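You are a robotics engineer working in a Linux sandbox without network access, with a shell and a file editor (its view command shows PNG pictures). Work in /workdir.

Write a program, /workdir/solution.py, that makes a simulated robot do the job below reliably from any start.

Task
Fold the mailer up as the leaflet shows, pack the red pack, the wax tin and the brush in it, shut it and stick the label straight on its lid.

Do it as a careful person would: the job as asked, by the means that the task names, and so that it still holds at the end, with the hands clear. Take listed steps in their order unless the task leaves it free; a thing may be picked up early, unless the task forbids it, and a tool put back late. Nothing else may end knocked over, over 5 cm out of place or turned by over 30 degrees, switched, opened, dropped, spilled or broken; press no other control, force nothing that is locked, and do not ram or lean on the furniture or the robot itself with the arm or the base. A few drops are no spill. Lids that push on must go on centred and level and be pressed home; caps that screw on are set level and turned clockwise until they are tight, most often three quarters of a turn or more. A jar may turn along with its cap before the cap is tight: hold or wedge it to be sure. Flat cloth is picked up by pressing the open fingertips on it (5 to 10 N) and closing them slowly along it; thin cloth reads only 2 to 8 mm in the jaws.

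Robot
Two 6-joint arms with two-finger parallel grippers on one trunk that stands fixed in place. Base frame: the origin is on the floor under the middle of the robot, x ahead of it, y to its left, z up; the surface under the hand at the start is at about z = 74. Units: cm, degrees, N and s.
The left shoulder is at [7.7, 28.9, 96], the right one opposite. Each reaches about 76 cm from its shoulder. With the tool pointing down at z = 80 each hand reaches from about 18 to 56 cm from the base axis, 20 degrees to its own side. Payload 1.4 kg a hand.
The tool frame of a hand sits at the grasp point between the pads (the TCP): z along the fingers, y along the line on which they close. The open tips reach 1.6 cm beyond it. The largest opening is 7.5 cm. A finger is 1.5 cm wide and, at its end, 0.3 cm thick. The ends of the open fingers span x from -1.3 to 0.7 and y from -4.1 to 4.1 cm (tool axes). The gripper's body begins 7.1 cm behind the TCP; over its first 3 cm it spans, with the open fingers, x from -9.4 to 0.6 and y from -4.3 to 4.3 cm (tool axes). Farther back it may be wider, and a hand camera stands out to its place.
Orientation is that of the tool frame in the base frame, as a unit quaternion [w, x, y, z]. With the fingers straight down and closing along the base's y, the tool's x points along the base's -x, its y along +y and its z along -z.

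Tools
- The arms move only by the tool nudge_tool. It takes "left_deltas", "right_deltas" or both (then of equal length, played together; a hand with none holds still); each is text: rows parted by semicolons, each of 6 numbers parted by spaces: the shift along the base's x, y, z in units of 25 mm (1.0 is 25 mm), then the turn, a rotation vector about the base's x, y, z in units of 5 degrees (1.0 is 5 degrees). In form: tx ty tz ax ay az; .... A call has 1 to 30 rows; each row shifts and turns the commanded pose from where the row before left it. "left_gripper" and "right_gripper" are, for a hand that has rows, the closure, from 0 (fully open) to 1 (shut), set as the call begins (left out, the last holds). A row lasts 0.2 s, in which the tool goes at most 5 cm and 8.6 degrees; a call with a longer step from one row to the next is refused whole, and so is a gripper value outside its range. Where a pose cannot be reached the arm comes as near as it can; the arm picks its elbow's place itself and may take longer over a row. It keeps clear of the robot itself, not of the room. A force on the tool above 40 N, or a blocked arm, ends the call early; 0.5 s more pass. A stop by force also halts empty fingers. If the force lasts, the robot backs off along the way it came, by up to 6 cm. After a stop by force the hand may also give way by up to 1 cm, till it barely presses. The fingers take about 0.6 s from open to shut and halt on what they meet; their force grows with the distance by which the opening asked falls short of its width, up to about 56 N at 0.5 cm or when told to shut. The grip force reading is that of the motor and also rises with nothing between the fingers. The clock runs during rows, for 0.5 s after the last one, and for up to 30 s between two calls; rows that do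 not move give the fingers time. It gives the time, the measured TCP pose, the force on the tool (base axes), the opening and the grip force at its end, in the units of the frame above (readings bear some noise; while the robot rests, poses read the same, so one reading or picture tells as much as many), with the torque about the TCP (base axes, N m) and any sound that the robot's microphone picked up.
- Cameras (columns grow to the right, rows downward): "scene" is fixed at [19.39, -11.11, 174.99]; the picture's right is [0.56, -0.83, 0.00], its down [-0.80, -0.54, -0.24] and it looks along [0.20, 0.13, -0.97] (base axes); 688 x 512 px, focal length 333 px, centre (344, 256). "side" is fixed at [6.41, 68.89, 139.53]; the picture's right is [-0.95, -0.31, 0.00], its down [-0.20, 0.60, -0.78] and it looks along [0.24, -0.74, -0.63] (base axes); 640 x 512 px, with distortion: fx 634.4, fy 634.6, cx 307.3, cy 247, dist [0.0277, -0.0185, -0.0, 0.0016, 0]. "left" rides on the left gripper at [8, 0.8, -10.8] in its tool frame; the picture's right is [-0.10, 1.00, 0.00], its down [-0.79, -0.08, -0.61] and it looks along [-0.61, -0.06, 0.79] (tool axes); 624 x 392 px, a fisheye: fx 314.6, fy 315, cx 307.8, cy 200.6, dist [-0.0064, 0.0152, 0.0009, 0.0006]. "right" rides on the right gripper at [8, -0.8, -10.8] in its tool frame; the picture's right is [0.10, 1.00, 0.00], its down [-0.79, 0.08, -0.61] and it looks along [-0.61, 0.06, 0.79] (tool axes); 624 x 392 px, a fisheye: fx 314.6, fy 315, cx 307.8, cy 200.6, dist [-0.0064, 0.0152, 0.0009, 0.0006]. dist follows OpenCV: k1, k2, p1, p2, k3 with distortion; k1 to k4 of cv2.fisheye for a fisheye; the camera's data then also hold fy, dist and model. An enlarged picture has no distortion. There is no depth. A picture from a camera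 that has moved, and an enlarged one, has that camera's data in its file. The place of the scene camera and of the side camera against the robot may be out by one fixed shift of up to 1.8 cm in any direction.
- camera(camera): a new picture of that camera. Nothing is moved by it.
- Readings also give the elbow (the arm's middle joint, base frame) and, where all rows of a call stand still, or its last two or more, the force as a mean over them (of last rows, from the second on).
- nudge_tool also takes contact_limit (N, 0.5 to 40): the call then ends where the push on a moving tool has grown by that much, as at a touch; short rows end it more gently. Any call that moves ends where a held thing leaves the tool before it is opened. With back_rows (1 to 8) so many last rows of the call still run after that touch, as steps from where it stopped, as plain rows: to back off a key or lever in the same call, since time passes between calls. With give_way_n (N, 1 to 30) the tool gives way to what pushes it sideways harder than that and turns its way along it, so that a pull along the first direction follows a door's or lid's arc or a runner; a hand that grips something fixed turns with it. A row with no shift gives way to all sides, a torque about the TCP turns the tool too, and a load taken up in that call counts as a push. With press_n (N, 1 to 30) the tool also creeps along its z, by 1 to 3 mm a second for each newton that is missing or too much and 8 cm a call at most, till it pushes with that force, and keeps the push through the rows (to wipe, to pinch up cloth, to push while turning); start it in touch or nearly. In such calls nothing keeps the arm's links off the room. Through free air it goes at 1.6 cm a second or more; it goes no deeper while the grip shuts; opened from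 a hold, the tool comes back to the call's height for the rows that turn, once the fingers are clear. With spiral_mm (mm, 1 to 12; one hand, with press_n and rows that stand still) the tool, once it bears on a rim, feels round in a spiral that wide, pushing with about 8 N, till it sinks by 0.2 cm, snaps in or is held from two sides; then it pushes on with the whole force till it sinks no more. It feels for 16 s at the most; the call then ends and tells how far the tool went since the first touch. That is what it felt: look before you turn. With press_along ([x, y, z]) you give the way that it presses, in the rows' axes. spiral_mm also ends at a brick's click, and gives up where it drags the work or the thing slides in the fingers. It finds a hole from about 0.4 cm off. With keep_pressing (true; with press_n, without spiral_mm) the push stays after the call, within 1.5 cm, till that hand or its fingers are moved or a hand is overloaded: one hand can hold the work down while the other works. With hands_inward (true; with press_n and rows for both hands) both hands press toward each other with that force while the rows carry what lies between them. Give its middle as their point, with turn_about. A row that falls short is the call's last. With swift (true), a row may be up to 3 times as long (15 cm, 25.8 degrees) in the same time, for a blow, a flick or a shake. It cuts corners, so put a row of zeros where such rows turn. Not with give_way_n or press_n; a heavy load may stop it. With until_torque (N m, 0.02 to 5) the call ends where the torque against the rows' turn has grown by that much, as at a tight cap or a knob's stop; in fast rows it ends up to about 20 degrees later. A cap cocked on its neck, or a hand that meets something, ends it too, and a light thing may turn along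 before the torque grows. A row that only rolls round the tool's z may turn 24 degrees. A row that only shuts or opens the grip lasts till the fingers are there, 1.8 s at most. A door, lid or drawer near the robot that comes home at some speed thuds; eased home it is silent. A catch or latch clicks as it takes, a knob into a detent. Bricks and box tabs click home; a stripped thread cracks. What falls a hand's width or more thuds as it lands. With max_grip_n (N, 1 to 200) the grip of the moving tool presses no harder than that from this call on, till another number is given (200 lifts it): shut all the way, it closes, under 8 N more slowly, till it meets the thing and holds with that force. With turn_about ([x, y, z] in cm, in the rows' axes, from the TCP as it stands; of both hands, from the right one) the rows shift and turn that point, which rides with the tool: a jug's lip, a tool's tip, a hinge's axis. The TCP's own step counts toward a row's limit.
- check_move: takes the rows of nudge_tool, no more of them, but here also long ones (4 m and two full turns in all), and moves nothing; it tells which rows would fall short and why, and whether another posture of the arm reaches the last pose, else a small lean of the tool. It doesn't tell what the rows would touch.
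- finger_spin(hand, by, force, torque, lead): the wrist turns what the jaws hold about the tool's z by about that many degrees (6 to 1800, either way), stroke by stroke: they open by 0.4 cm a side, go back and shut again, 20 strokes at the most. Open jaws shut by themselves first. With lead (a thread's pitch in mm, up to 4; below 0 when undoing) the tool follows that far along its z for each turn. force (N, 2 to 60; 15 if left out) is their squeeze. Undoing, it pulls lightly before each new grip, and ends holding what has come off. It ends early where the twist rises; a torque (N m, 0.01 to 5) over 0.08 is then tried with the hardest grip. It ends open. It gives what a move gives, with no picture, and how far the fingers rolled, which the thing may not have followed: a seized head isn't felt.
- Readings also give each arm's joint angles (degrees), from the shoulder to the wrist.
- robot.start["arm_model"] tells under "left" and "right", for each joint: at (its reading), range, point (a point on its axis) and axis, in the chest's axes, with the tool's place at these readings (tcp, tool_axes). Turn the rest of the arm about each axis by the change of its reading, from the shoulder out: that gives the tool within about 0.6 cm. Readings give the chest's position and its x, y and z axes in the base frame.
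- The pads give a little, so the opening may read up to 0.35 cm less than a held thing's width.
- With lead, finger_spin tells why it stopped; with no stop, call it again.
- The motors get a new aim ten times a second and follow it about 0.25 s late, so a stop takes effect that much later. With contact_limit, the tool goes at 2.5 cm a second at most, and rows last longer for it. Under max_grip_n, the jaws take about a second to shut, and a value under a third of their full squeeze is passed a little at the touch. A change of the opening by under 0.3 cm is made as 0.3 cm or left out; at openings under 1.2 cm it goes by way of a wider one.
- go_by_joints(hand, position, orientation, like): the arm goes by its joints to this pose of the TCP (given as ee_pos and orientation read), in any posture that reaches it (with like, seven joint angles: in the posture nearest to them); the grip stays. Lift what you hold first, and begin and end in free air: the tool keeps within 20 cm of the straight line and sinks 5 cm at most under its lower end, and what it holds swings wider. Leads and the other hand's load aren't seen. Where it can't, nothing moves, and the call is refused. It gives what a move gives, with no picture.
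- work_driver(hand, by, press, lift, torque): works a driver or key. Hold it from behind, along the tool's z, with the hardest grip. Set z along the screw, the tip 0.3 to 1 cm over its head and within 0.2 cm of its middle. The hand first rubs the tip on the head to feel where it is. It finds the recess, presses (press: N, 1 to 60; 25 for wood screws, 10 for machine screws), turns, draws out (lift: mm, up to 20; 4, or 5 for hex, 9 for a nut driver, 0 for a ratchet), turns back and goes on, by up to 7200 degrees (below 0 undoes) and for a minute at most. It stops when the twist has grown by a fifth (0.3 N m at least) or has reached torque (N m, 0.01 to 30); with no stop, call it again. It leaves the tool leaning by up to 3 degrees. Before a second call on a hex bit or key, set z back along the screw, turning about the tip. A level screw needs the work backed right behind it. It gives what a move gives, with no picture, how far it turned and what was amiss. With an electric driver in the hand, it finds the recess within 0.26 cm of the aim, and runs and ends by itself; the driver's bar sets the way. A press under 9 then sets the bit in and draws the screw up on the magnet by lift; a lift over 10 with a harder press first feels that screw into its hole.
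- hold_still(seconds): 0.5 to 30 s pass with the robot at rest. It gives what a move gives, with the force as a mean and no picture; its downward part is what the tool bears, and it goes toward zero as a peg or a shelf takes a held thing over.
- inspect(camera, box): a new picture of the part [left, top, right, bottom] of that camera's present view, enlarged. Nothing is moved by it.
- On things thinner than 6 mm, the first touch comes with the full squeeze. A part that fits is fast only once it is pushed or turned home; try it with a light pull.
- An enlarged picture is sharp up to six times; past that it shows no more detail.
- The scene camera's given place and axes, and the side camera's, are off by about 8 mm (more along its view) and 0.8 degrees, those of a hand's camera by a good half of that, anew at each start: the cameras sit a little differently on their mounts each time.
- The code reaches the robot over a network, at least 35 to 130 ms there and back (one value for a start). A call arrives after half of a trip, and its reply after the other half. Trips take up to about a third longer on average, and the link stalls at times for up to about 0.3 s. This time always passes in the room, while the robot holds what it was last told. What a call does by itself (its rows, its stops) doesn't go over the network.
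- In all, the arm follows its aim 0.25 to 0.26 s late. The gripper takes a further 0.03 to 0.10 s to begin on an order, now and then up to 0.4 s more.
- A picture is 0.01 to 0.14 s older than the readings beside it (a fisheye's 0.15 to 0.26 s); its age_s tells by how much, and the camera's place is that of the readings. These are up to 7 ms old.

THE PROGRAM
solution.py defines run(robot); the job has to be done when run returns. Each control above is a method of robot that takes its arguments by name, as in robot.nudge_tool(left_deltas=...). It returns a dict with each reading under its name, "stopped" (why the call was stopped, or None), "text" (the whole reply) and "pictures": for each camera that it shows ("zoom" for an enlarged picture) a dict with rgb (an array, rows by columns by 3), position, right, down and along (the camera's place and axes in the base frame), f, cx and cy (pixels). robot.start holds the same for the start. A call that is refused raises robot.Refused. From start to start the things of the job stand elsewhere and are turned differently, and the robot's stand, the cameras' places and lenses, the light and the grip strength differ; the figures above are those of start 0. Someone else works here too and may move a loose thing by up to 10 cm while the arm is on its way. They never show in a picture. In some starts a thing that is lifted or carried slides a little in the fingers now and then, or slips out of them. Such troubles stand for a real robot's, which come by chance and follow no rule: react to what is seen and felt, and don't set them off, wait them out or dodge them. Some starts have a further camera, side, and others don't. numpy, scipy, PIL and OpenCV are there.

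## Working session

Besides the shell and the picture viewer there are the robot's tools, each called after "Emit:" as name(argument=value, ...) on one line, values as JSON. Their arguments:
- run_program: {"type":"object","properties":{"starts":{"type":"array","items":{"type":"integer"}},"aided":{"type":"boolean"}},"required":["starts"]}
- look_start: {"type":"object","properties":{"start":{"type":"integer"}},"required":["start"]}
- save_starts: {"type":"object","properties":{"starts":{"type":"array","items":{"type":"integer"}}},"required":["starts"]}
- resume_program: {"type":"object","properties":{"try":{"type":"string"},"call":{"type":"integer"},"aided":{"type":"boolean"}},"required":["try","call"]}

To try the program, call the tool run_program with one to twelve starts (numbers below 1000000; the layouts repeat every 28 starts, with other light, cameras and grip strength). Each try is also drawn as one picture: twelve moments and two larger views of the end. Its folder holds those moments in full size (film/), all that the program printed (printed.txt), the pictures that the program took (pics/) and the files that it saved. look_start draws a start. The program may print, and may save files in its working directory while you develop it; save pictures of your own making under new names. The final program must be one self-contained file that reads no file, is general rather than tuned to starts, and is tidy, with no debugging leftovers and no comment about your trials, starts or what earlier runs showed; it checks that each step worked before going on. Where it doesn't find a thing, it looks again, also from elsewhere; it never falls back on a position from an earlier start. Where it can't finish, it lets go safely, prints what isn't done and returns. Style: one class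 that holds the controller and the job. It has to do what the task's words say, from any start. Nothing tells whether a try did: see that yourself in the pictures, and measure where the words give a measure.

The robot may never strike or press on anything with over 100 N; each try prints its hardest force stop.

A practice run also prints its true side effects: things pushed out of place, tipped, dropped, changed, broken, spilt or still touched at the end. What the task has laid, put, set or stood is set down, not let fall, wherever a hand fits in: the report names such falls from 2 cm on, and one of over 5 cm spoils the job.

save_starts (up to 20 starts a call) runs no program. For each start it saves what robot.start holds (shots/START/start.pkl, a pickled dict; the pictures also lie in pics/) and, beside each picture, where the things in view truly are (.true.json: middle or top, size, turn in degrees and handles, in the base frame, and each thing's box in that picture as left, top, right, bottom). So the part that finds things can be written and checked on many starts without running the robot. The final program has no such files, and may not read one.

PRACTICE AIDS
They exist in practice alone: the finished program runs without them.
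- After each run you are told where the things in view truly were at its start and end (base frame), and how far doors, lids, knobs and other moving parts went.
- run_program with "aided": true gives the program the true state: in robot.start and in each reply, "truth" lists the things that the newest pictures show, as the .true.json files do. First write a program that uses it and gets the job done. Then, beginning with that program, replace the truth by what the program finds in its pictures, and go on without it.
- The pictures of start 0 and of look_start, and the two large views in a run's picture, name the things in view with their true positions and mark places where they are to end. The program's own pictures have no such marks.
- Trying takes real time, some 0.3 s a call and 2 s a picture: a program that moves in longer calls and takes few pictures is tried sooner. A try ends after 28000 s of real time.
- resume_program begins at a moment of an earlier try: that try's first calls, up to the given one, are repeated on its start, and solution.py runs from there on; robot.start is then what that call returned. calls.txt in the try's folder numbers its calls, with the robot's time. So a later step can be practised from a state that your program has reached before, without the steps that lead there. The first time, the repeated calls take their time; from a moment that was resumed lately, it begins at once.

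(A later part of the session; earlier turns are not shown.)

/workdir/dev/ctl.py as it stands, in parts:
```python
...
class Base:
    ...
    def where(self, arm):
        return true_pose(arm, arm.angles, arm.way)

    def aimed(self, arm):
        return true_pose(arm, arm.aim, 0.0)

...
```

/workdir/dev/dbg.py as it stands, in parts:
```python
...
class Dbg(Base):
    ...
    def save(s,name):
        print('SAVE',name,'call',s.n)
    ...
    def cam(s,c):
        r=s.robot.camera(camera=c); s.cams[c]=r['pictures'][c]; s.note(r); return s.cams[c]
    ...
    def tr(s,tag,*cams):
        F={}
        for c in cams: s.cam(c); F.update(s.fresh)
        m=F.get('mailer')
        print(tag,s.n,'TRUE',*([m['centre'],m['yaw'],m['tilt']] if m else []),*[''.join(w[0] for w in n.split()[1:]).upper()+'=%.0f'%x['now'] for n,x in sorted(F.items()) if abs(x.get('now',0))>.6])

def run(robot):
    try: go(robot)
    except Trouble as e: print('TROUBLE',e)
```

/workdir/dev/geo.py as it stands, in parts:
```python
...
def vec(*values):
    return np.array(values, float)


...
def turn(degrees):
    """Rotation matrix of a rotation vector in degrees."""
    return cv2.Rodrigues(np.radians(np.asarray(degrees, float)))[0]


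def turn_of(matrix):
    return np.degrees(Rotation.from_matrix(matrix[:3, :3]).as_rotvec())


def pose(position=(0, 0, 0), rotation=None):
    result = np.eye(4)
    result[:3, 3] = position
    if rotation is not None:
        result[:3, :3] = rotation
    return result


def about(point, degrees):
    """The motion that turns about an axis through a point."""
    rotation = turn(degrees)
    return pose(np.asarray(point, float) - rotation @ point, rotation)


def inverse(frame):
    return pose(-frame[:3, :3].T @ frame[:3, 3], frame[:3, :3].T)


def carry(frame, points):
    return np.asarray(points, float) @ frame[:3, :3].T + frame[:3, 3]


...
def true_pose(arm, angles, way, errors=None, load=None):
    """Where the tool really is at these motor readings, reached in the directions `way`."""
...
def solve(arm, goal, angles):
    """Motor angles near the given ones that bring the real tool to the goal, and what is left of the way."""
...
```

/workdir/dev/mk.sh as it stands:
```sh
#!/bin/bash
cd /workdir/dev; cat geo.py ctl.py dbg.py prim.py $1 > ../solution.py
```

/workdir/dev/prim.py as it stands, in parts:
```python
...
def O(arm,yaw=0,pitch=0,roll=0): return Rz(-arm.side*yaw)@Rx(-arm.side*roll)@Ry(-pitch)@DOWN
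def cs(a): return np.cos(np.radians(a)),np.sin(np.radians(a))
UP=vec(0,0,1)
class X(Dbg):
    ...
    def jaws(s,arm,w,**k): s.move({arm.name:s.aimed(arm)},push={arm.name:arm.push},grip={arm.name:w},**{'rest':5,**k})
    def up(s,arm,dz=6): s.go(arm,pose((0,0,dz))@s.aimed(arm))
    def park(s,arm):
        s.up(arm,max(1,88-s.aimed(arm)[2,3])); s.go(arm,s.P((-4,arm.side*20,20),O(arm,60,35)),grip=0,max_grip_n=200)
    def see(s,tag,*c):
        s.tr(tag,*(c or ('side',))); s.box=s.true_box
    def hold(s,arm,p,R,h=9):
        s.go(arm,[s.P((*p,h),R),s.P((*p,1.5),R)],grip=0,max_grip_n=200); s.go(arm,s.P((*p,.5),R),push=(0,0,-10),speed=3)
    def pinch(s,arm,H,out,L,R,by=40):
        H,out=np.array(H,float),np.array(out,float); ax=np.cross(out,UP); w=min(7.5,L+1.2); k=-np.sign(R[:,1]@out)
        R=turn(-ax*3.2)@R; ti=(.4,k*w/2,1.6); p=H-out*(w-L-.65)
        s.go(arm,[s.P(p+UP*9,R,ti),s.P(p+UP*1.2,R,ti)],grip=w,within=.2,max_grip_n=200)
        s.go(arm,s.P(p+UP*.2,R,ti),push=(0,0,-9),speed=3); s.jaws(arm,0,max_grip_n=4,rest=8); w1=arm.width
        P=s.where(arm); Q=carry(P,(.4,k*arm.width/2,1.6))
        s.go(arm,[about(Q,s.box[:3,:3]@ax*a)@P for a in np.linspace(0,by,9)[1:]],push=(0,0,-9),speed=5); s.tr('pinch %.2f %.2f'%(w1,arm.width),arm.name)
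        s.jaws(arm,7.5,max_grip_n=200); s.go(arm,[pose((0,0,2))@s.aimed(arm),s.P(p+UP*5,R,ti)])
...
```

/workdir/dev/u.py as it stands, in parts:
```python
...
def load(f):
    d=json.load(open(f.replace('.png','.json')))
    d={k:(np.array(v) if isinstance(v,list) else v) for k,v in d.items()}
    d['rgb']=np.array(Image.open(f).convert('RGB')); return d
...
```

Emit:
run_program(starts=[3,12], aided=true)

```text
start 3: the program ran to its end; ended at 158 s after 86 calls; force stops 1, the hardest at 40 N; side effects: none; picture: runs/020_start3/film.png
truly, at the start (base frame, cm): mailer middle [42.1, 8.6, 74.2], turned -94.0 degrees; red pack middle [34.1, -25.9, 74.8], turned -70.0 degrees; mailer inside top [42.5, 8.6, 74.3], turned -94.0 degrees; wax tin middle [60.7, -16.7, 74.8], turned -27.0 degrees; brush middle [45.8, -23.2, 74.9], turned 109.0 degrees; label middle [43.4, 37.8, 81.5], turned -65.0 degrees; mailer front wall middle [33.3, 9.3, 74.2], turned to 0.0 degrees (shut 90.0, open 0.0); mailer left front ear middle [34.3, 21.2, 74.2], turned to -0.0 degrees (shut 90.0, open 0.0); mailer right inner wall middle [40.6, -11.2, 74.2], turned to 0.0 degrees (shut 90.0, open 0.0); mailer right front ear middle [32.5, -2.7, 74.2], turned to -0.0 degrees (shut 90.0, open 0.0); mailer right wall top middle [40.8, -7.8, 74.2], turned to 0.0 degrees (shut 90.0, open 0.0); mailer right outer wall middle [41.1, -4.3, 74.2], turned to -0.0 degrees (shut 90.0, open 0.0); mailer left outer wall middle [43.1, 21.6, 74.2], turned to -0.0 degrees (shut 90.0, open 0.0); mailer left wall top middle [43.3, 25.1, 74.2], turned to 0.0 degrees (shut 90.0, open 0.0); mailer left inner wall middle [43.6, 28.5, 74.2], turned to 0.0 degrees (shut 90.0,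 open 0.0); mailer right back ear middle [49.8, -4.0, 74.1], turned to 0.0 degrees (shut 90.0, open 0.0)
truly, at the end (base frame, cm): mailer middle [41.2, 8.0, 74.2], turned -94.0 degrees; red pack middle [34.1, -25.9, 74.8], turned -70.0 degrees; mailer inside top [41.6, 8.0, 74.3], turned -94.0 degrees; wax tin middle [60.7, -16.7, 74.8], turned -27.0 degrees; brush middle [45.8, -23.2, 74.9], turned 109.0 degrees; label middle [43.4, 37.8, 81.5], turned -65.0 degrees; mailer front wall middle [32.4, 8.6, 74.2], turned to 0.1 degrees (shut 90.0, open 0.0); mailer right front ear middle [31.7, -3.4, 74.2], turned to 0.0 degrees (shut 90.0, open 0.0); mailer right outer wall middle [40.3, -5.0, 74.2], turned to 0.0 degrees (shut 90.0, open 0.0); mailer right wall top middle [40.0, -8.5, 74.2], turned to -0.0 degrees (shut 90.0, open 0.0); mailer left front ear middle [33.3, 20.5, 74.2], turned to 0.2 degrees (shut 90.0, open 0.0); mailer right inner wall middle [39.8, -11.9, 74.2], turned to 0.0 degrees (shut 90.0, open 0.0); mailer back wall middle [50.0, 7.4, 74.2], turned to -0.0 degrees (shut 90.0, open 0.0); mailer right back ear middle [49.0, -4.6, 74.2], turned to 0.0 degrees (shut 90.0, open 0.0); mailer left outer wall middle [42.0, 21.0, 74.2], turned to -0.0 degrees (shut 90.0, open 0.0); mailer left inner wall middle [42.5, 27.8, 74.2], turned to 0.0 degrees (shut 90.0, open 0.0)
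truly, parts that move: mailer front wall turns from 90 (shut) to 0 (open) degrees: 0 at the start, 0 to 4.9 on the way, 0.1 at the end; mailer left front ear turns from 90 (shut) to 0 (open) degrees: -0 at the start, -0 to 0.2 on the way, 0.2 at the end; mailer right inner wall turns from 90 (shut) to 0 (open) degrees: 0 at the start, 0 to 0 on the way, 0 at the end; mailer right front ear turns from 90 (shut) to 0 (open) degrees: -0 at the start, -0 to -0 on the way, 0 at the end; mailer right wall top turns from 90 (shut) to 0 (open) degrees: 0 at the start, 0 to 0 on the way, -0 at the end; mailer right outer wall turns from 90 (shut) to 0 (open) degrees: -0 at the start, -0 to -0 on the way, 0 at the end; mailer left outer wall turns from 90 (shut) to 0 (open) degrees: -0 at the start, -0 to 0.1 on the way, -0 at the end; mailer left wall top turns from 90 (shut) to 0 (open) degrees: 0 at the start, 0 to 0 on the way, 0 at the end
0 3.2 4 |w7.46 zi0.30 zo-0.11 r6.85 |w5.28 zi0.10 zo-0.13 r6.26 |4.1 w5.28 |0.0 w0.94
0 2.4 4 |w7.46 zi0.12 zo-0.13 r6.91 |w6.33 zi0.10 zo-0.14 r6.37 |4.9 w6.02 |0.0 w4.23
0 4.0 4 |w7.46 zi0.30 zo-0.16 r7.05 |w4.87 zi0.06 zo-0.18 r6.25 |0.0 w2.90 |0.0 w0.00
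0 3.2 7 |w7.46 zi0.19 zo-0.15 r7.07 |w5.00 zi0.08 zo-0.14 r6.24 |4.3 w5.00 |0.0 w2.27
0 3.2 2 |w7.42 zi0.23 zo-0.13 r6.93 |w5.71 zi0.07 zo-0.17 r6.32 |0.0 w5.67 |0.0 w2.80
12 3.2 4 |w7.49 zi0.22 zo-0.09 r7.08 |w5.21 zi0.11 zo-0.12 r6.32 |0.0 w3.57 |0.0 w0.59
stopped in row 3 (right hand): the force on the tool passed its limit at 40 N (the readings are from after the stop); the commanded pose is now the measured one
the right arm cannot reach [32.  5. 77.] [ 53.  79.  29.  86.  81. -34.]

start 12: the program ran to its end; ended at 125 s after 72 calls; force stops 0; side effects: so mailer is still touched; picture: runs/020_start12/film.png
truly, at the start (base frame, cm): mailer middle [35.5, -0.6, 74.1], turned -96.0 degrees; red pack middle [53.3, -36.0, 74.8], turned 87.0 degrees; mailer inside top [35.8, -0.6, 74.3], turned -96.0 degrees; wax tin middle [35.0, -30.6, 74.8], turned 83.0 degrees; brush middle [65.3, -17.8, 74.9], turned 82.0 degrees; label middle [54.4, 34.5, 81.5], turned -73.0 degrees; mailer front wall middle [26.7, 0.4, 74.1], turned to -0.0 degrees (shut 90.0, open 0.0); mailer left front ear middle [28.2, 12.3, 74.1], turned to -0.0 degrees (shut 90.0, open 0.0); mailer right inner wall middle [33.2, -20.4, 74.1], turned to 0.0 degrees (shut 90.0, open 0.0); mailer right wall top middle [33.6, -17.0, 74.1], turned to 0.0 degrees (shut 90.0, open 0.0); mailer left outer wall middle [36.9, 12.4, 74.1], turned to -0.0 degrees (shut 90.0, open 0.0); mailer right outer wall middle [34.0, -13.5, 74.1], turned to -0.0 degrees (shut 90.0, open 0.0); mailer left wall top middle [37.3, 15.8, 74.1], turned to 0.0 degrees (shut 90.0, open 0.0); mailer right front ear middle [25.5, -11.5, 74.1], turned to -0.0 degrees (shut 90.0, open 0.0); mailer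 right back ear middle [42.7, -13.5, 74.1], turned to 0.0 degrees (shut 90.0, open 0.0); mailer left inner wall middle [37.7, 19.2, 74.1], turned to 0.0 degrees (shut 90.0, open 0.0)
truly, at the end (base frame, cm): mailer middle [34.7, -0.4, 74.2], turned -97.0 degrees; red pack middle [53.3, -36.0, 74.8], turned 87.0 degrees; mailer inside top [35.1, -0.4, 74.3], turned -97.0 degrees; wax tin middle [35.0, -30.6, 74.8], turned 83.0 degrees; brush middle [65.3, -17.8, 74.9], turned 82.0 degrees; label middle [54.4, 34.5, 81.5], turned -73.0 degrees; mailer front wall middle [26.0, 0.7, 74.2], turned to 0.9 degrees (shut 90.0, open 0.0); mailer right front ear middle [24.6, -11.2, 74.2], turned to 0.0 degrees (shut 90.0, open 0.0); mailer right outer wall middle [33.0, -13.3, 74.2], turned to 0.0 degrees (shut 90.0, open 0.0); mailer right wall top middle [32.6, -16.7, 74.2], turned to -0.0 degrees (shut 90.0, open 0.0); mailer right inner wall middle [32.2, -20.1, 74.2], turned to -0.0 degrees (shut 90.0, open 0.0); mailer left front ear middle [27.6, 12.6, 74.2], turned to 0.0 degrees (shut 90.0, open 0.0); mailer right back ear middle [41.8, -13.4, 74.2], turned to 0.0 degrees (shut 90.0, open 0.0); mailer back wall middle [43.4, -1.5, 74.2], turned to -0.0 degrees (shut 90.0, open 0.0); mailer left outer wall middle [36.4, 12.5, 74.2], turned to 0.0 degrees (shut 90.0, open 0.0); mailer left inner wall middle [37.2, 19.4, 74.2], turned to 0.0 degrees (shut 90.0, open 0.0)
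truly, parts that move: mailer front wall turns from 90 (shut) to 0 (open) degrees: -0 at the start, -0 to 6.4 on the way, 0.9 at the end; mailer left front ear turns from 90 (shut) to 0 (open) degrees: -0 at the start, -0 to -0 on the way, 0 at the end; mailer right inner wall turns from 90 (shut) to 0 (open) degrees: 0 at the start, 0 to 0 on the way, -0 at the end; mailer right wall top turns from 90 (shut) to 0 (open) degrees: 0 at the start, 0 to 0 on the way, -0 at the end; mailer left outer wall turns from 90 (shut) to 0 (open) degrees: -0 at the start, -0 to -0 on the way, 0 at the end; mailer right outer wall turns from 90 (shut) to 0 (open) degrees: -0 at the start, -0 to -0 on the way, 0 at the end; mailer left wall top turns from 90 (shut) to 0 (open) degrees: 0 at the start, 0 to 0 on the way, 0 at the end; mailer right front ear turns from 90 (shut) to 0 (open) degrees: -0 at the start, -0 to -0 on the way, 0 at the end
0 3.2 4 |w7.48 zi0.17 zo-0.26 r6.93 |w6.67 zi0.17 zo-0.31 r6.26 |5.9 w6.67 |0.0 w5.31
0 2.4 4 |w7.45 zi0.17 zo-0.20 r6.87 |w6.64 zi0.17 zo-0.25 r6.22 |4.6 w6.61 |0.0 w5.10
0 4.0 4 |w7.48 zi0.18 zo-0.26 r6.99 |w6.67 zi0.19 zo-0.29 r6.32 |5.4 w6.67 |0.4 w5.22
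0 3.2 7 |w7.48 zi0.19 zo-0.26 r6.88 |w6.47 zi0.16 zo-0.33 r6.16 |6.2 w6.44 |0.1 w4.99
0 3.2 2 |w7.48 zi0.19 zo-0.32 r6.86 |w6.41 zi0.16 zo-0.35 r6.19 |5.6 w6.38 |0.1 w4.61
12 3.2 4 |w7.48 zi0.20 zo-0.24 r7.00 |w6.23 zi0.19 zo-0.26 r6.18 |6.4 w6.21 |0.9 w4.76
right hand out of reach, approached as far as the arm can row 2 (row 2: the arm would meet the robot's body; short by 1.0 cm and 2.0 degrees)
TROUBLE right hand out of reach, approached as far as the arm can row 1 (row 1: the arm would meet the robot's body; short by 4.2 cm and 7.0 degrees)
```

```bash
cd /workdir/dev; cat > e1.py <<'EOF'
def go(robot):
    s=X(robot); s.box=s.true_box; arm=s.right
    s.park(s.left); name='mailer front wall'
    H,out,L=vec(-5.65,-6,0),vec(-1,0,0),6.25; ax=np.cross(out,UP)
    def ang(): s.cam(arm.name); return s.fresh.get(name,{}).get('now')
    def end(o): print(o); s.jaws(arm,7.5); s.go(arm,s.P((-9.5,-6,3),O(arm,90,5))); print('rest',ang()); s.box=s.true_box
    def test(ws,F):
        R=O(arm,90,3); w=7.5; k=-np.sign(R[:,1]@out)
        R=turn(-ax*2.6)@R; ti=(0,k*w/2,1.6); p=H-out*(w-L-.4); o='%s %d:'%(ws,F)
        s.go(arm,[s.P(p+UP*3,R,ti),s.P(p+UP*1.2,R,ti)],grip=w,within=.2)
        s.go(arm,s.P(p+UP*.2,R,ti),push=(0,0,-F),speed=3); s.jaws(arm,ws[0])
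        P=s.where(arm); Q=carry(P,(0,k*arm.width/2,1.6))
        for i,a in enumerate([3,6,9,12,16,20]):
            if 0<i<len(ws): s.jaws(arm,ws[i])
            s.go(arm,about(Q,s.box[:3,:3]@ax*a)@P,push=(0,0,-F),speed=2); g=ang()
            o+=' |%s w%.2f f%.0f'%(g,arm.width,s.reply['right_finger_force'])
            if g<a-5: break
        end(o)
    def test2(N,follow):
        R=O(arm,90,3); w=7.5; k=-np.sign(R[:,1]@out)
        R=turn(-ax*5)@R; to=(0,-k*w/2,1.6); p=H+out*(L+.7); o='two %d %.1f:'%(N,follow)
        s.go(arm,[s.P(p+UP*3,R,to),s.P(p+UP*1.,R,to)],grip=w,within=.2)
        s.go(arm,s.P(p-UP*.1,R,to),push=(0,0,-3),speed=3); P=s.P(H+out*(L-.1)-UP*.1,R,to)
        s.go(arm,P,push=-out*N-UP*3,speed=1)
        for a in [3,6,9,12,16,20]:
            Q=about(carry(s.box,H),s.box[:3,:3]@ax*a)@P; Q=about(carry(Q,to),-s.box[:3,:3]@ax*a*(1-follow))@Q
            s.go(arm,Q,push=-turn(ax*a)@out*N,speed=1.5); g=ang(); e=carry(inverse(s.box)@s.where(arm),to)
            o+=' |%s z%.1f F%.0f,%.0f'%(g,e[2],s.reply['right_force'][0],s.reply['right_force'][2])
            if g<a-8: break
        end(o)
    s.go(arm,s.P((-9,-5,10),O(arm,90,0)))
    test([6.0],9); test([6.0],18); test([6.7,6.7,6.35,6.0],9); test([6.0],5)
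    s.hold(s.left,(0,14),O(s.left,20,20,20))
    test2(7,1); test2(12,1); test2(7,0);test2(12,0)
EOF
./mk.sh e1.py
```

```text
(no output)
```

Emit:
run_program(starts=[12], aided=true)

```text
start 12: the program ran to its end; ended at 109 s after 99 calls; force stops 0; side effects: so mailer left side is still touched; picture: runs/021_start12/film.png
truly, at the start (base frame, cm): mailer middle [35.5, -0.6, 74.1], turned -96.0 degrees; red pack middle [53.3, -36.0, 74.8], turned 87.0 degrees; mailer inside top [35.8, -0.6, 74.3], turned -96.0 degrees; wax tin middle [35.0, -30.6, 74.8], turned 83.0 degrees; brush middle [65.3, -17.8, 74.9], turned 82.0 degrees; label middle [54.4, 34.5, 81.5], turned -73.0 degrees; mailer front wall middle [26.7, 0.4, 74.1], turned to -0.0 degrees (shut 90.0, open 0.0); mailer left front ear middle [28.2, 12.3, 74.1], turned to -0.0 degrees (shut 90.0, open 0.0); mailer right inner wall middle [33.2, -20.4, 74.1], turned to 0.0 degrees (shut 90.0, open 0.0); mailer right wall top middle [33.6, -17.0, 74.1], turned to 0.0 degrees (shut 90.0, open 0.0); mailer left outer wall middle [36.9, 12.4, 74.1], turned to -0.0 degrees (shut 90.0, open 0.0); mailer right outer wall middle [34.0, -13.5, 74.1], turned to -0.0 degrees (shut 90.0, open 0.0); mailer left wall top middle [37.3, 15.8, 74.1], turned to 0.0 degrees (shut 90.0, open 0.0); mailer right front ear middle [25.5, -11.5, 74.1], turned to -0.0 degrees (shut 90.0, open 0.0); mailer right back ear middle [42.7, -13.5, 74.1], turned to 0.0 degrees (shut 90.0, open 0.0); mailer left inner wall middle [37.7, 19.2, 74.1], turned to 0.0 degrees (shut 90.0, open 0.0)
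truly, at the end (base frame, cm): mailer middle [42.0, 0.0, 74.2], turned -78.0 degrees; red pack middle [53.3, -36.0, 74.8], turned 87.0 degrees; mailer inside top [42.4, 0.1, 74.3], turned -78.0 degrees; wax tin middle [35.0, -30.6, 74.8], turned 83.0 degrees; brush middle [65.3, -17.8, 74.9], turned 82.0 degrees; label middle [54.4, 34.5, 81.5], turned -73.0 degrees; mailer left wall top middle [38.6, 16.1, 74.2], turned to 0.3 degrees (shut 90.0, open 0.0); mailer left outer wall middle [39.3, 12.7, 74.1], turned to -0.0 degrees (shut 90.0, open 0.0); mailer left inner wall middle [37.9, 19.5, 74.2], turned to 0.0 degrees (shut 90.0, open 0.0); mailer front wall middle [33.5, -1.8, 74.5], turned to 6.1 degrees (shut 90.0, open 0.0); mailer right front ear middle [36.1, -13.5, 74.5], turned to 0.0 degrees (shut 90.0, open 0.0); mailer left front ear middle [31.1, 9.9, 74.5], turned to 0.3 degrees (shut 90.0, open 0.0); mailer left back ear middle [48.0, 13.5, 74.2], turned to 0.9 degrees (shut 90.0, open 0.0); mailer right outer wall middle [44.7, -12.7, 74.2], turned to 0.0 degrees (shut 90.0, open 0.0); mailer right wall top middle [45.5, -16.1, 74.2], turned to 0.0 degrees (shut 90.0, open 0.0); mailer back wall middle [50.7, 1.8, 74.2], turned to 0.0 degrees (shut 90.0, open 0.0)
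truly, parts that move: mailer front wall turns from 90 (shut) to 0 (open) degrees: -0 at the start, -0 to 19.9 on the way, 6.1 at the end; mailer left front ear turns from 90 (shut) to 0 (open) degrees: -0 at the start, -0 to 0.3 on the way, 0.3 at the end; mailer right inner wall turns from 90 (shut) to 0 (open) degrees: 0 at the start, 0 to 0 on the way, 0 at the end; mailer right wall top turns from 90 (shut) to 0 (open) degrees: 0 at the start, 0 to 0 on the way, 0 at the end; mailer left outer wall turns from 90 (shut) to 0 (open) degrees: -0 at the start, -0 to 0.9 on the way, -0 at the end; mailer right outer wall turns from 90 (shut) to 0 (open) degrees: -0 at the start, -0 to 0.1 on the way, 0 at the end; mailer left wall top turns from 90 (shut) to 0 (open) degrees: 0 at the start, 0 to 0.3 on the way, 0.3 at the end; mailer right front ear turns from 90 (shut) to 0 (open) degrees: -0 at the start, -0 to -0 on the way, 0 at the end
[6.0] 9: |3.1 w6.09 f6 |6.0 w6.09 f6 |9.0 w6.09 f6 |11.7 w6.09 f5 |-0.0 w5.94 f0
rest 0.0
[6.0] 18: |2.4 w6.15 f9 |5.6 w6.15 f9 |8.7 w6.15 f8 |11.6 w6.12 f7 |15.7 w6.12 f7 |19.9 w6.09 f6
rest 3.4
[6.7, 6.7, 6.35, 6.0] 9: |6.8 w6.76 f5 |9.6 w6.76 f4 |11.6 w6.41 f1 |11.7 w6.06 f3 |13.6 w6.06 f3 |4.7 w5.97 f0
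rest 4.7
[6.0] 5: |8.0 w6.03 f4 |10.9 w6.03 f3 |13.5 w6.03 f3 |15.0 w6.03 f4 |4.5 w5.94 f0
rest 4.5
two 7 1.0: |6.2 z0.4 F-6,0 |6.2 z0.5 F-6,2 |6.3 z0.6 F-7,1 |6.6 z0.9 F-6,1 |6.0 z1.3 F-4,1
rest 4.9
TROUBLE stopped in row 4 (right hand): the arm was blocked; the commanded pose is now the measured one
```

```bash
cd /workdir/dev; tail -6 ../runs/020_start12/calls.txt | cut -c1-260; python3 - <<'EOF'
s=open('prim.py').read()
a=s.index("    def pinch(")
s=s[:a]+'''    def ang(s,name,*cams):
        for c in cams or ('side','left','right','scene'):
            s.cam(c); t=s.fresh.get('mailer '+name)
            if t: return t['now']
    def pinch(s,arm,H,out,L,R,by=42,F=20):
        H,out=np.array(H,float),np.array(out,float); ax=np.cross(out,UP); w=min(7.5,L+1.6); k=-np.sign(R[:,1]@out)
        R=turn(-ax*3)@R; ti=(0,k*w/2,1.6); p=H-out*(w-L-.55); o='pinch'
        s.go(arm,[s.P(p+UP*9,R,ti),s.P(p+UP*1.2,R,ti)],grip=w,within=.2)
        s.go(arm,s.P(p+UP*.2,R,ti),push=(0,0,-F),speed=3)
        for w,aa in((L+.35,[1.5,3,4]),(L-.15,np.linspace(0,by-4,9)[1:])):
            s.jaws(arm,w); P=s.where(arm); Q=carry(P,(0,k*arm.width/2,1.6))
            o+=' |w%.2f f%.0f'%(arm.width,s.reply[arm.name+'_finger_force'])
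            s.go(arm,[about(Q,s.box[:3,:3]@ax*a)@P for a in aa if solve(arm,about(Q,s.box[:3,:3]@ax*(a+2))@P,arm.aim)[1]<.1],push=(0,0,-F),speed=4)
            o+=' w%.2f f%.0f'%(arm.width,s.reply[arm.name+'_finger_force'])
        s.tr(o,arm.name)
        s.go(arm,s.aimed(arm),grip=7.5,rest=4); s.go(arm,[pose((0,0,2))@s.aimed(arm),s.P(p+UP*6,R,ti)])
    def sweep(s,arm,H,out,L,R0,R1,a0=15,a1=175,w=0):
        H,out=np.array(H,float),np.array(out,float); mix=lambda t:turn(turn_of(R1@R0.T)*np.clip(t,0,1))@R0
        tip=vec(-.25,np.sign(R0[:,1]@out)*w/2,1.55); r=L-1.5; P=lambda x,z,R:s.P(H+out*x+UP*z,R,tip)
        z=lambda a:max(.4,L*cs(a)[1]-1.2-.1*a/90)
        s.go(arm,[P(L*cs(a0)[0]+1.3,h,mix((a0-40)/60)) for h in(L+2,z(a0))],grip=w,within=.3)
        path=[P(L*cs(a)[0]-.9*(1-a/120),z(a),mix((a-40)/60)) for a in np.linspace(a0,90,7)]
        path+=[P(r*cs(a)[0],.5+r*cs(a)[1],R1) for a in np.linspace(100,a1,6)]
        s.go(arm,path,speed=5)
        s.tr('swept',arm.name); s.go(arm,path[:5:-1]+[P(3,r,R1),P(3,L+2,R1)])
'''
open('prim.py','w').write(s)
EOF
cat > e1.py <<'EOF'
def go(robot):
    b=X(robot); b.box=b.true_box; L,R=b.left,b.right; k=.62
    for a,o in((L,R),(R,L)):
        s=a.side; b.park(o); n=a.name+' back ear'
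        b.pinch(a,(8,s*9.5,0),(0,s,0),5.15,O(a,0,10)); a0=b.ang(n,a.name); b.box=b.true_box
        b.go(a,b.P((8,s*15,7),O(a,0,25,25)))
        b.hold(o,(3,-s*7),O(o,20,20,15))
        a1=min(170,84/k); b.sweep(a,(8.5,s*9.5,0),(0,s,0),5.15,O(a,0,25,30),O(a,0,25,5),a0,a1); a1=b.things['mailer '+n]['now']
        k=b.ang(n,a.name)/a1; print(n,a0,a1,k*a1,k); b.box=b.true_box
    b.save('ears')
    b.go(R,b.P((-8,-6,12),O(R,90,5)))
    b.up(L,8); b.park(L)
    b.pinch(R,(-5.65,-5,0),(-1,0,0),6.25,O(R,90,8)); a0=b.ang('front wall'); b.box=b.true_box
    b.go(R,b.P((-10,-6,8),O(R,90,25)))
    b.hold(L,(4,5),O(L,70,35,0))
    b.sweep(R,(-5.65,-6,0),(-1,0,0),6.25,O(R,90,30,-8),O(R,90,30,0),a0,min(170,88/k),w=4); b.see('front %s'%a0); b.save('front')
EOF
./mk.sh e1.py
```

```text
67 119.8 s nudge_tool
68 121.1 s nudge_tool
69 121.2 s camera
70 123.0 s nudge_tool
71 123.9 s nudge_tool
72 124.7 s nudge_tool
```

Emit:
run_program(starts=[11,3], aided=true)

```text
start 11: the program crashed; ended at 92 s after 51 calls; force stops 0; side effects: so mailer is still touched; picture: runs/022_start11/film.png
truly, at the start (base frame, cm): mailer middle [40.7, 4.3, 74.1], turned -89.0 degrees; red pack middle [36.5, -25.7, 74.8], turned -16.0 degrees; mailer inside top [41.1, 4.3, 74.3], turned -89.0 degrees; wax tin middle [55.3, -17.1, 74.8], turned 142.0 degrees; brush middle [45.2, -26.0, 74.9], turned 73.0 degrees; label middle [39.4, 39.2, 81.5], turned -87.0 degrees; mailer right inner wall middle [40.9, -15.6, 74.1], turned to 0.0 degrees (shut 90.0, open 0.0); mailer left front ear middle [31.9, 16.2, 74.1], turned to -0.0 degrees (shut 90.0, open 0.0); mailer front wall middle [31.9, 4.2, 74.1], turned to 0.0 degrees (shut 90.0, open 0.0); mailer right wall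 top middle [40.8, -12.2, 74.1], turned to 0.0 degrees (shut 90.0, open 0.0); mailer right outer wall middle [40.8, -8.7, 74.1], turned to -0.0 degrees (shut 90.0, open 0.0); mailer right front ear middle [32.1, -7.8, 74.1], turned to -0.0 degrees (shut 90.0, open 0.0); mailer left outer wall middle [40.5, 17.3, 74.1], turned to -0.0 degrees (shut 90.0, open 0.0); mailer left wall top middle [40.5, 20.8, 74.1], turned to 0.0 degrees (shut 90.0, open 0.0); mailer left inner wall middle [40.5, 24.2, 74.1], turned to 0.0 degrees (shut 90.0, open 0.0); mailer right back ear middle [49.5, -7.6, 74.1], turned to 0.0 degrees (shut 90.0, open 0.0)
truly, at the end (base frame, cm): mailer middle [41.3, 3.3, 74.1], turned -88.0 degrees; red pack middle [36.5, -25.7, 74.8], turned -16.0 degrees; mailer inside top [41.7, 3.4, 74.3], turned -88.0 degrees; wax tin middle [55.3, -17.1, 74.8], turned 142.0 degrees; brush middle [45.2, -26.0, 74.9], turned 73.0 degrees; label middle [39.4, 39.2, 81.5], turned -87.0 degrees; mailer left outer wall middle [41.0, 16.3, 74.2], turned to 0.0 degrees (shut 90.0, open 0.0); mailer left back ear middle [49.7, 14.0, 76.5], turned to 68.6 degrees (shut 90.0, open 0.0); mailer left wall top middle [40.9, 19.8, 74.2], turned to 0.0 degrees (shut 90.0, open 0.0); mailer right back ear middle [50.3, -8.4, 74.2], turned to -0.0 degrees (shut 90.0, open 0.0); mailer back wall middle [50.2, 3.6, 74.1], turned to 0.0 degrees (shut 90.0, open 0.0); mailer left front ear middle [32.3, 15.1, 74.2], turned to 0.1 degrees (shut 90.0, open 0.0); mailer right outer wall middle [41.7, -9.7, 74.2], turned to 0.0 degrees (shut 90.0, open 0.0); mailer left inner wall middle [40.8, 23.2, 74.2], turned to 0.0 degrees (shut 90.0, open 0.0); mailer right wall top middle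 [41.8, -13.1, 74.2], turned to -0.0 degrees (shut 90.0, open 0.0); mailer front wall middle [32.6, 3.1, 74.2], turned to 0.0 degrees (shut 90.0, open 0.0)
truly, parts that move: mailer right inner wall turns from 90 (shut) to 0 (open) degrees: 0 at the start, 0 to 0 on the way, 0 at the end; mailer left front ear turns from 90 (shut) to 0 (open) degrees: -0 at the start, -0 to 0.1 on the way, 0.1 at the end; mailer front wall turns from 90 (shut) to 0 (open) degrees: 0 at the start, 0 to 0 on the way, 0 at the end; mailer right wall top turns from 90 (shut) to 0 (open) degrees: 0 at the start, 0 to 0 on the way, -0 at the end; mailer right outer wall turns from 90 (shut) to 0 (open) degrees: -0 at the start, -0 to -0 on the way, 0 at the end; mailer right front ear turns from 90 (shut) to 0 (open) degrees: -0 at the start, -0 to -0 on the way, 0 at the end; mailer left outer wall turns from 90 (shut) to 0 (open) degrees: -0 at the start, -0 to -0 on the way, 0 at the end; mailer left wall top turns from 90 (shut) to 0 (open) degrees: 0 at the start, 0 to 0 on the way, 0 at the end
pinch |w5.52 f1 w5.50 f1 |w5.24 f12 w5.08 f4 13 TRUE [40.7, 4.8, 74.2] -90.0 0 LBE=41
swept 26 TRUE [40.8, 4.8, 74.1] -90.0 0 LBE=131
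left back ear 15.7 130.7 68.8 0.5263963274674828
pinch |w5.59 f4 w5.50 f0 |w4.98 f0 w4.93 f0 40 TRUE [41.3, 3.3, 74.2] -89.0 0 LBE=69
swept 49 TRUE [41.3, 3.3, 74.1] -88.0 0 LBE=69
Traceback (most recent call last):
  File "solution.py", line 323, in run
    try: go(robot)
         ~~^^^^^^^
  File "solution.py", line 374, in go
    k=b.ang(n,a.name)/a1; print(n,a0,a1,k*a1,k); b.box=b.true_box
      ~~~~~~~~~~~~~~~^~~
ZeroDivisionError: float division by zero

start 3: the program crashed; ended at 83 s after 46 calls; force stops 0; side effects: so mailer is still touched; picture: runs/022_start3/film.png
truly, at the start (base frame, cm): mailer middle [42.1, 8.6, 74.2], turned -94.0 degrees; red pack middle [34.1, -25.9, 74.8], turned -70.0 degrees; mailer inside top [42.5, 8.6, 74.3], turned -94.0 degrees; wax tin middle [60.7, -16.7, 74.8], turned -27.0 degrees; brush middle [45.8, -23.2, 74.9], turned 109.0 degrees; label middle [43.4, 37.8, 81.5], turned -65.0 degrees; mailer front wall middle [33.3, 9.3, 74.2], turned to 0.0 degrees (shut 90.0, open 0.0); mailer left front ear middle [34.3, 21.2, 74.2], turned to -0.0 degrees (shut 90.0, open 0.0); mailer right inner wall middle [40.6, -11.2, 74.2], turned to 0.0 degrees (shut 90.0, open 0.0); mailer right front ear middle [32.5, -2.7, 74.2], turned to -0.0 degrees (shut 90.0, open 0.0); mailer right wall top middle [40.8, -7.8, 74.2], turned to 0.0 degrees (shut 90.0, open 0.0); mailer right outer wall middle [41.1, -4.3, 74.2], turned to -0.0 degrees (shut 90.0, open 0.0); mailer left outer wall middle [43.1, 21.6, 74.2], turned to -0.0 degrees (shut 90.0, open 0.0); mailer left wall top middle [43.3, 25.1, 74.2], turned to 0.0 degrees (shut 90.0, open 0.0); mailer left inner wall middle [43.6, 28.5, 74.2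], turned to 0.0 degrees (shut 90.0, open 0.0); mailer right back ear middle [49.8, -4.0, 74.1], turned to 0.0 degrees (shut 90.0, open 0.0)
truly, at the end (base frame, cm): mailer middle [41.5, 4.6, 74.1], turned -87.0 degrees; red pack middle [34.1, -25.9, 74.8], turned -70.0 degrees; mailer inside top [41.9, 4.6, 74.3], turned -87.0 degrees; wax tin middle [60.7, -16.7, 74.8], turned -27.0 degrees; brush middle [45.8, -23.2, 74.9], turned 109.0 degrees; label middle [43.4, 37.8, 81.5], turned -65.0 degrees; mailer left outer wall middle [40.8, 17.6, 74.2], turned to 0.0 degrees (shut 90.0, open 0.0); mailer left back ear middle [49.5, 15.5, 76.5], turned to 66.7 degrees (shut 90.0, open 0.0); mailer right back ear middle [50.7, -6.9, 74.1], turned to -0.0 degrees (shut 90.0, open 0.0); mailer left wall top middle [40.6, 21.1, 74.2], turned to 0.0 degrees (shut 90.0, open 0.0); mailer back wall middle [50.3, 5.1, 74.1], turned to 0.0 degrees (shut 90.0, open 0.0); mailer right outer wall middle [42.1, -8.4, 74.1], turned to -0.0 degrees (shut 90.0, open 0.0); mailer left front ear middle [32.2, 16.1, 74.2], turned to 0.0 degrees (shut 90.0, open 0.0); mailer right wall top middle [42.3, -11.8, 74.1], turned to 0.0 degrees (shut 90.0, open 0.0); mailer left inner wall middle [40.4, 24.5, 74.2], turned to 0.0 degrees (shut 90.0, open 0.0); mailer right inner wall middle [42.5, -15.3, 74.2], turned to 0.0 degrees (shut 90.0, open 0.0)
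truly, parts that move: mailer front wall turns from 90 (shut) to 0 (open) degrees: 0 at the start, 0 to 0 on the way, 0 at the end; mailer left front ear turns from 90 (shut) to 0 (open) degrees: -0 at the start, -0 to -0 on the way, 0 at the end; mailer right inner wall turns from 90 (shut) to 0 (open) degrees: 0 at the start, 0 to 0 on the way, 0 at the end; mailer right front ear turns from 90 (shut) to 0 (open) degrees: -0 at the start, -0 to -0 on the way, 0 at the end; mailer right wall top turns from 90 (shut) to 0 (open) degrees: 0 at the start, 0 to 0 on the way, 0 at the end; mailer right outer wall turns from 90 (shut) to 0 (open) degrees: -0 at the start, -0 to -0 on the way, -0 at the end; mailer left outer wall turns from 90 (shut) to 0 (open) degrees: -0 at the start, -0 to -0 on the way, 0 at the end; mailer left wall top turns from 90 (shut) to 0 (open) degrees: 0 at the start, 0 to 0 on the way, 0 at the end
pinch |w5.49 f0 w5.49 f1 |w5.18 f10 w5.08 f3 11 TRUE [42.1, 8.8, 74.2] -95.0 0 LBE=40
swept 20 TRUE [42.1, 8.8, 74.1] -95.0 0 LBE=128
left back ear 15.0 128.0 67.0 0.5234375
pinch |w5.46 f0 w5.46 f0 |w4.93 f0 w4.90 f0 32 TRUE [41.4, 4.2, 74.2] -87.0 0 LBE=67
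swept 44 TRUE [41.5, 4.6, 74.1] -87.0 0 LBE=67
Traceback (most recent call last):
  File "solution.py", line 323, in run
    try: go(robot)
         ~~^^^^^^^
  File "solution.py", line 374, in go
    k=b.ang(n,a.name)/a1; print(n,a0,a1,k*a1,k); b.box=b.true_box
      ~~~~~~~~~~~~~~~^~~
ZeroDivisionError: float division by zero
```

```bash
cd /workdir/dev; python3 - <<'EOF'
s=open('prim.py').read()
s=s.replace("""    def up(s,arm,dz=6): s.go(arm,pose((0,0,dz))@s.aimed(arm))""","""    def up(s,arm,dz=6):
        if arm.push.any(): s.go(arm,pose((0,0,.7))@s.aimed(arm),speed=3)
        s.go(arm,pose((0,0,dz))@s.aimed(arm))""")
open('prim.py','w').write(s)
s=open('dbg.py').read()
s=s.replace("""    except Trouble as e: print('TROUBLE',e)""","""    except Exception as e:
        import traceback; print('TROUBLE',repr(e)[:200],[(f.name,f.lineno) for f in traceback.extract_tb(e.__traceback__)[1:4]],traceback.extract_tb(e.__traceback__)[1].line[:90])""")
open('dbg.py','w').write(s)
s=open('e1.py').read()
s=s.replace("s=a.side; b.park(o);","s=a.side; b.park(o); b.up(a,1+5*(s<0));").replace("k=.62","k=.53")
open('e1.py','w').write(s)
EOF
./mk.sh e1.py
```

```text
(no output)
```

Emit:
run_program(starts=[11], aided=true)

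```text
start 11: the program ran to its end; ended at 109 s after 60 calls; force stops 1, the hardest at 40 N; side effects: so mailer is still touched; picture: runs/023_start11/film.png
truly, at the start (base frame, cm): mailer middle [40.7, 4.3, 74.1], turned -89.0 degrees; red pack middle [36.5, -25.7, 74.8], turned -16.0 degrees; mailer inside top [41.1, 4.3, 74.3], turned -89.0 degrees; wax tin middle [55.3, -17.1, 74.8], turned 142.0 degrees; brush middle [45.2, -26.0, 74.9], turned 73.0 degrees; label middle [39.4, 39.2, 81.5], turned -87.0 degrees; mailer right inner wall middle [40.9, -15.6, 74.1], turned to 0.0 degrees (shut 90.0, open 0.0); mailer left front ear middle [31.9, 16.2, 74.1], turned to -0.0 degrees (shut 90.0, open 0.0); mailer front wall middle [31.9, 4.2, 74.1], turned to 0.0 degrees (shut 90.0, open 0.0); mailer right wall top middle [40.8, -12.2, 74.1], turned to 0.0 degrees (shut 90.0, open 0.0); mailer right outer wall middle [40.8, -8.7, 74.1], turned to -0.0 degrees (shut 90.0, open 0.0); mailer right front ear middle [32.1, -7.8, 74.1], turned to -0.0 degrees (shut 90.0, open 0.0); mailer left outer wall middle [40.5, 17.3, 74.1], turned to -0.0 degrees (shut 90.0, open 0.0); mailer left wall top middle [40.5, 20.8, 74.1], turned to 0.0 degrees (shut 90.0, open 0.0); mailer left inner wall middle [40.5, 24.2, 74.1], turned to 0.0 degrees (shut 90.0, open 0.0); mailer right back ear middle [49.5, -7.6, 74.1], turned to 0.0 degrees (shut 90.0, open 0.0)
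truly, at the end (base frame, cm): mailer middle [41.1, 4.8, 74.2], turned -88.0 degrees; red pack middle [36.5, -25.7, 74.8], turned -16.0 degrees; mailer inside top [41.5, 4.8, 74.3], turned -88.0 degrees; wax tin middle [55.3, -17.1, 74.8], turned 142.0 degrees; brush middle [45.2, -26.0, 74.9], turned 73.0 degrees; label middle [39.4, 39.2, 81.5], turned -87.0 degrees; mailer front wall middle [32.3, 4.4, 74.2], turned to 0.0 degrees (shut 90.0, open 0.0); mailer right front ear middle [32.8, -7.5, 74.2], turned to 0.0 degrees (shut 90.0, open 0.0); mailer right outer wall middle [41.5, -8.2, 74.2], turned to 0.0 degrees (shut 90.0, open 0.0); mailer right wall top middle [41.7, -11.7, 74.2], turned to -0.0 degrees (shut 90.0, open 0.0); mailer right inner wall middle [41.8, -15.1, 74.2], turned to -0.0 degrees (shut 90.0, open 0.0); mailer left front ear middle [32.0, 16.4, 74.2], turned to 0.0 degrees (shut 90.0, open 0.0); mailer right back ear middle [50.1, -4.8, 76.6], turned to 80.8 degrees (shut 90.0, open 0.0); mailer back wall middle [49.9, 5.1, 74.2], turned to -0.0 degrees (shut 90.0, open 0.0); mailer left outer wall middle [40.6, 17.8, 74.2], turned to 0.0 degrees (shut 90.0, open 0.0); mailer left inner wall middle [40.4, 24.7, 74.2], turned to -0.0 degrees (shut 90.0, open 0.0)
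truly, parts that move: mailer right inner wall turns from 90 (shut) to 0 (open) degrees: 0 at the start, 0 to 0 on the way, -0 at the end; mailer left front ear turns from 90 (shut) to 0 (open) degrees: -0 at the start, -0 to -0 on the way, 0 at the end; mailer front wall turns from 90 (shut) to 0 (open) degrees: 0 at the start, 0 to 0 on the way, 0 at the end; mailer right wall top turns from 90 (shut) to 0 (open) degrees: 0 at the start, 0 to 0 on the way, -0 at the end; mailer right outer wall turns from 90 (shut) to 0 (open) degrees: -0 at the start, -0 to -0 on the way, 0 at the end; mailer right front ear turns from 90 (shut) to 0 (open) degrees: -0 at the start, -0 to -0 on the way, 0 at the end; mailer left outer wall turns from 90 (shut) to 0 (open) degrees: -0 at the start, -0 to 0.1 on the way, 0 at the end; mailer left wall top turns from 90 (shut) to 0 (open) degrees: 0 at the start, 0 to 0 on the way, -0 at the end
pinch |w5.52 f2 w5.52 f2 |w5.24 f12 w5.11 f5 12 TRUE [40.7, 4.6, 74.2] -90.0 0 LBE=36
swept 21 TRUE [40.8, 4.6, 74.1] -90.0 0 LBE=152
left back ear 13.1 151.7 80.4 0.5299934080421886
pinch |w5.68 f10 w5.68 f9 |w5.08 f6 w5.03 f3 35 TRUE [40.7, 4.4, 74.2] -90.0 0 LBE=80 RBE=20
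swept 47 TRUE [41.1, 4.8, 74.1] -88.0 0 LBE=80 RBE=153
right back ear 3.9 153.0 80.8 0.5281045751633987
SAVE ears call 49
TROUBLE Trouble('stopped in row 4 (right hand): the force on the tool passed its limit at 40 N (the readings are from after the stop); the commanded pose is now the measured one') [('go', 381), ('pinch', 352), ('go', 333)] b.pinch(R,(-5.65,-5,0),(-1,0,0),6.25,O(R,90,8)); a0=b.ang('front wall'); b.box=b.true_box
```

```bash
cd /workdir/dev; sed -n 350,353p ../solution.py | cut -c1-200; cat > f.py <<'EOF'
#!/usr/bin/env python3
# f.py [run_prefix] : the two end views of a run -> tmp/a.png
import sys,glob
from PIL import Image
runs=sorted(glob.glob('/workdir/runs/%s*'%(sys.argv[1] if sys.argv[1:] else '')))
im=Image.open(runs[-1]+'/film.png'); im.crop((0,im.height-400,im.width,im.height)).save('/workdir/tmp/a.png')
EOF
python3 f.py; python3 - <<'EOF'
import pickle,numpy as np
from geo import *
np.set_printoptions(precision=1,suppress=True)
f=open('/workdir/runs/023_start11/states.pkl','rb')
while f.peek(1):
    d=pickle.load(f); a=d['arms']['right']
    if d['n']>54: print(d['n'],a.angles,a.aim-a.angles,a.lead.ravel(),carry(true_pose(a,a.angles,a.way),(0,0,1.6)),a.width)
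EOF
```

```text
        R=turn(-ax*3)@R; ti=(0,k*w/2,1.6); p=H-out*(w-L-.55); o='pinch'
        s.go(arm,[s.P(p+UP*9,R,ti),s.P(p+UP*1.2,R,ti)],grip=w,within=.2)
        s.go(arm,s.P(p+UP*.2,R,ti),push=(0,0,-F),speed=3)
        for w,aa in((L+.35,[1.5,3,4]),(L-.15,np.linspace(0,by-4,9)[1:])):
55 [ 51.2  39.6 101.4  29.2  85.6 -40.4] [-0.3 -0.2 -0.2  0.9 -0.3 -0.2] [-0.2 -1.8 -0.6 -1.5 -0.8 -0.6  0.3  1.   0.9  0.8  0.8  0.6] [32.8 -0.4 74.9] 7.5
56 [ 51.1  38.8 101.2  30.6  85.3 -40.4] [-0.2  0.6 -0.1 -0.4  0.  -0.2] [-0.2 -1.8 -0.6 -0.6 -0.8 -0.6  0.3  0.9  0.7  0.8  0.5  0.5] [32.6 -0.6 75.3] 7.5
57 [ 51.1  39.  101.3  29.6  85.2 -40.3] [-0.2  0.5 -0.2  0.6  0.2 -0.2] [-0.2 -1.3 -0.7 -0.6 -0.8 -0.6  0.3  0.9  0.7  0.4  0.5  0.4] [32.7 -0.3 75.3] 7.5
58 [ 51.2  39.7 101.3  29.9  85.2 -40.4] [-0.2 -0.3 -0.1  0.2  0.1 -0.2] [-0.2 -1.3 -0.8 -0.1 -0.7 -0.6  0.3  1.5  0.7  0.6  0.5  0.2] [32.5 -0.5 74.8] 7.5
59 [ 51.1  39.6 101.2  30.5  85.3 -40.4] [-0.2 -0.2 -0.  -0.3  0.1 -0.1] [-0.2 -1.3 -1.  -0.1 -0.6 -0.6  0.3  1.2  0.7  0.8  0.5  0.1] [32.4 -0.7 74.8] 7.5
60 [ 51.2  40.6 101.7  30.2  85.2 -40.5] [0. 0. 0. 0. 0. 0.] [-0.2 -1.3 -1.  -0.1 -0.6 -0.6  0.3  1.2  0.7  0.8  0.5  0.1] [32.  -1.1 74.1] 7.48
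```

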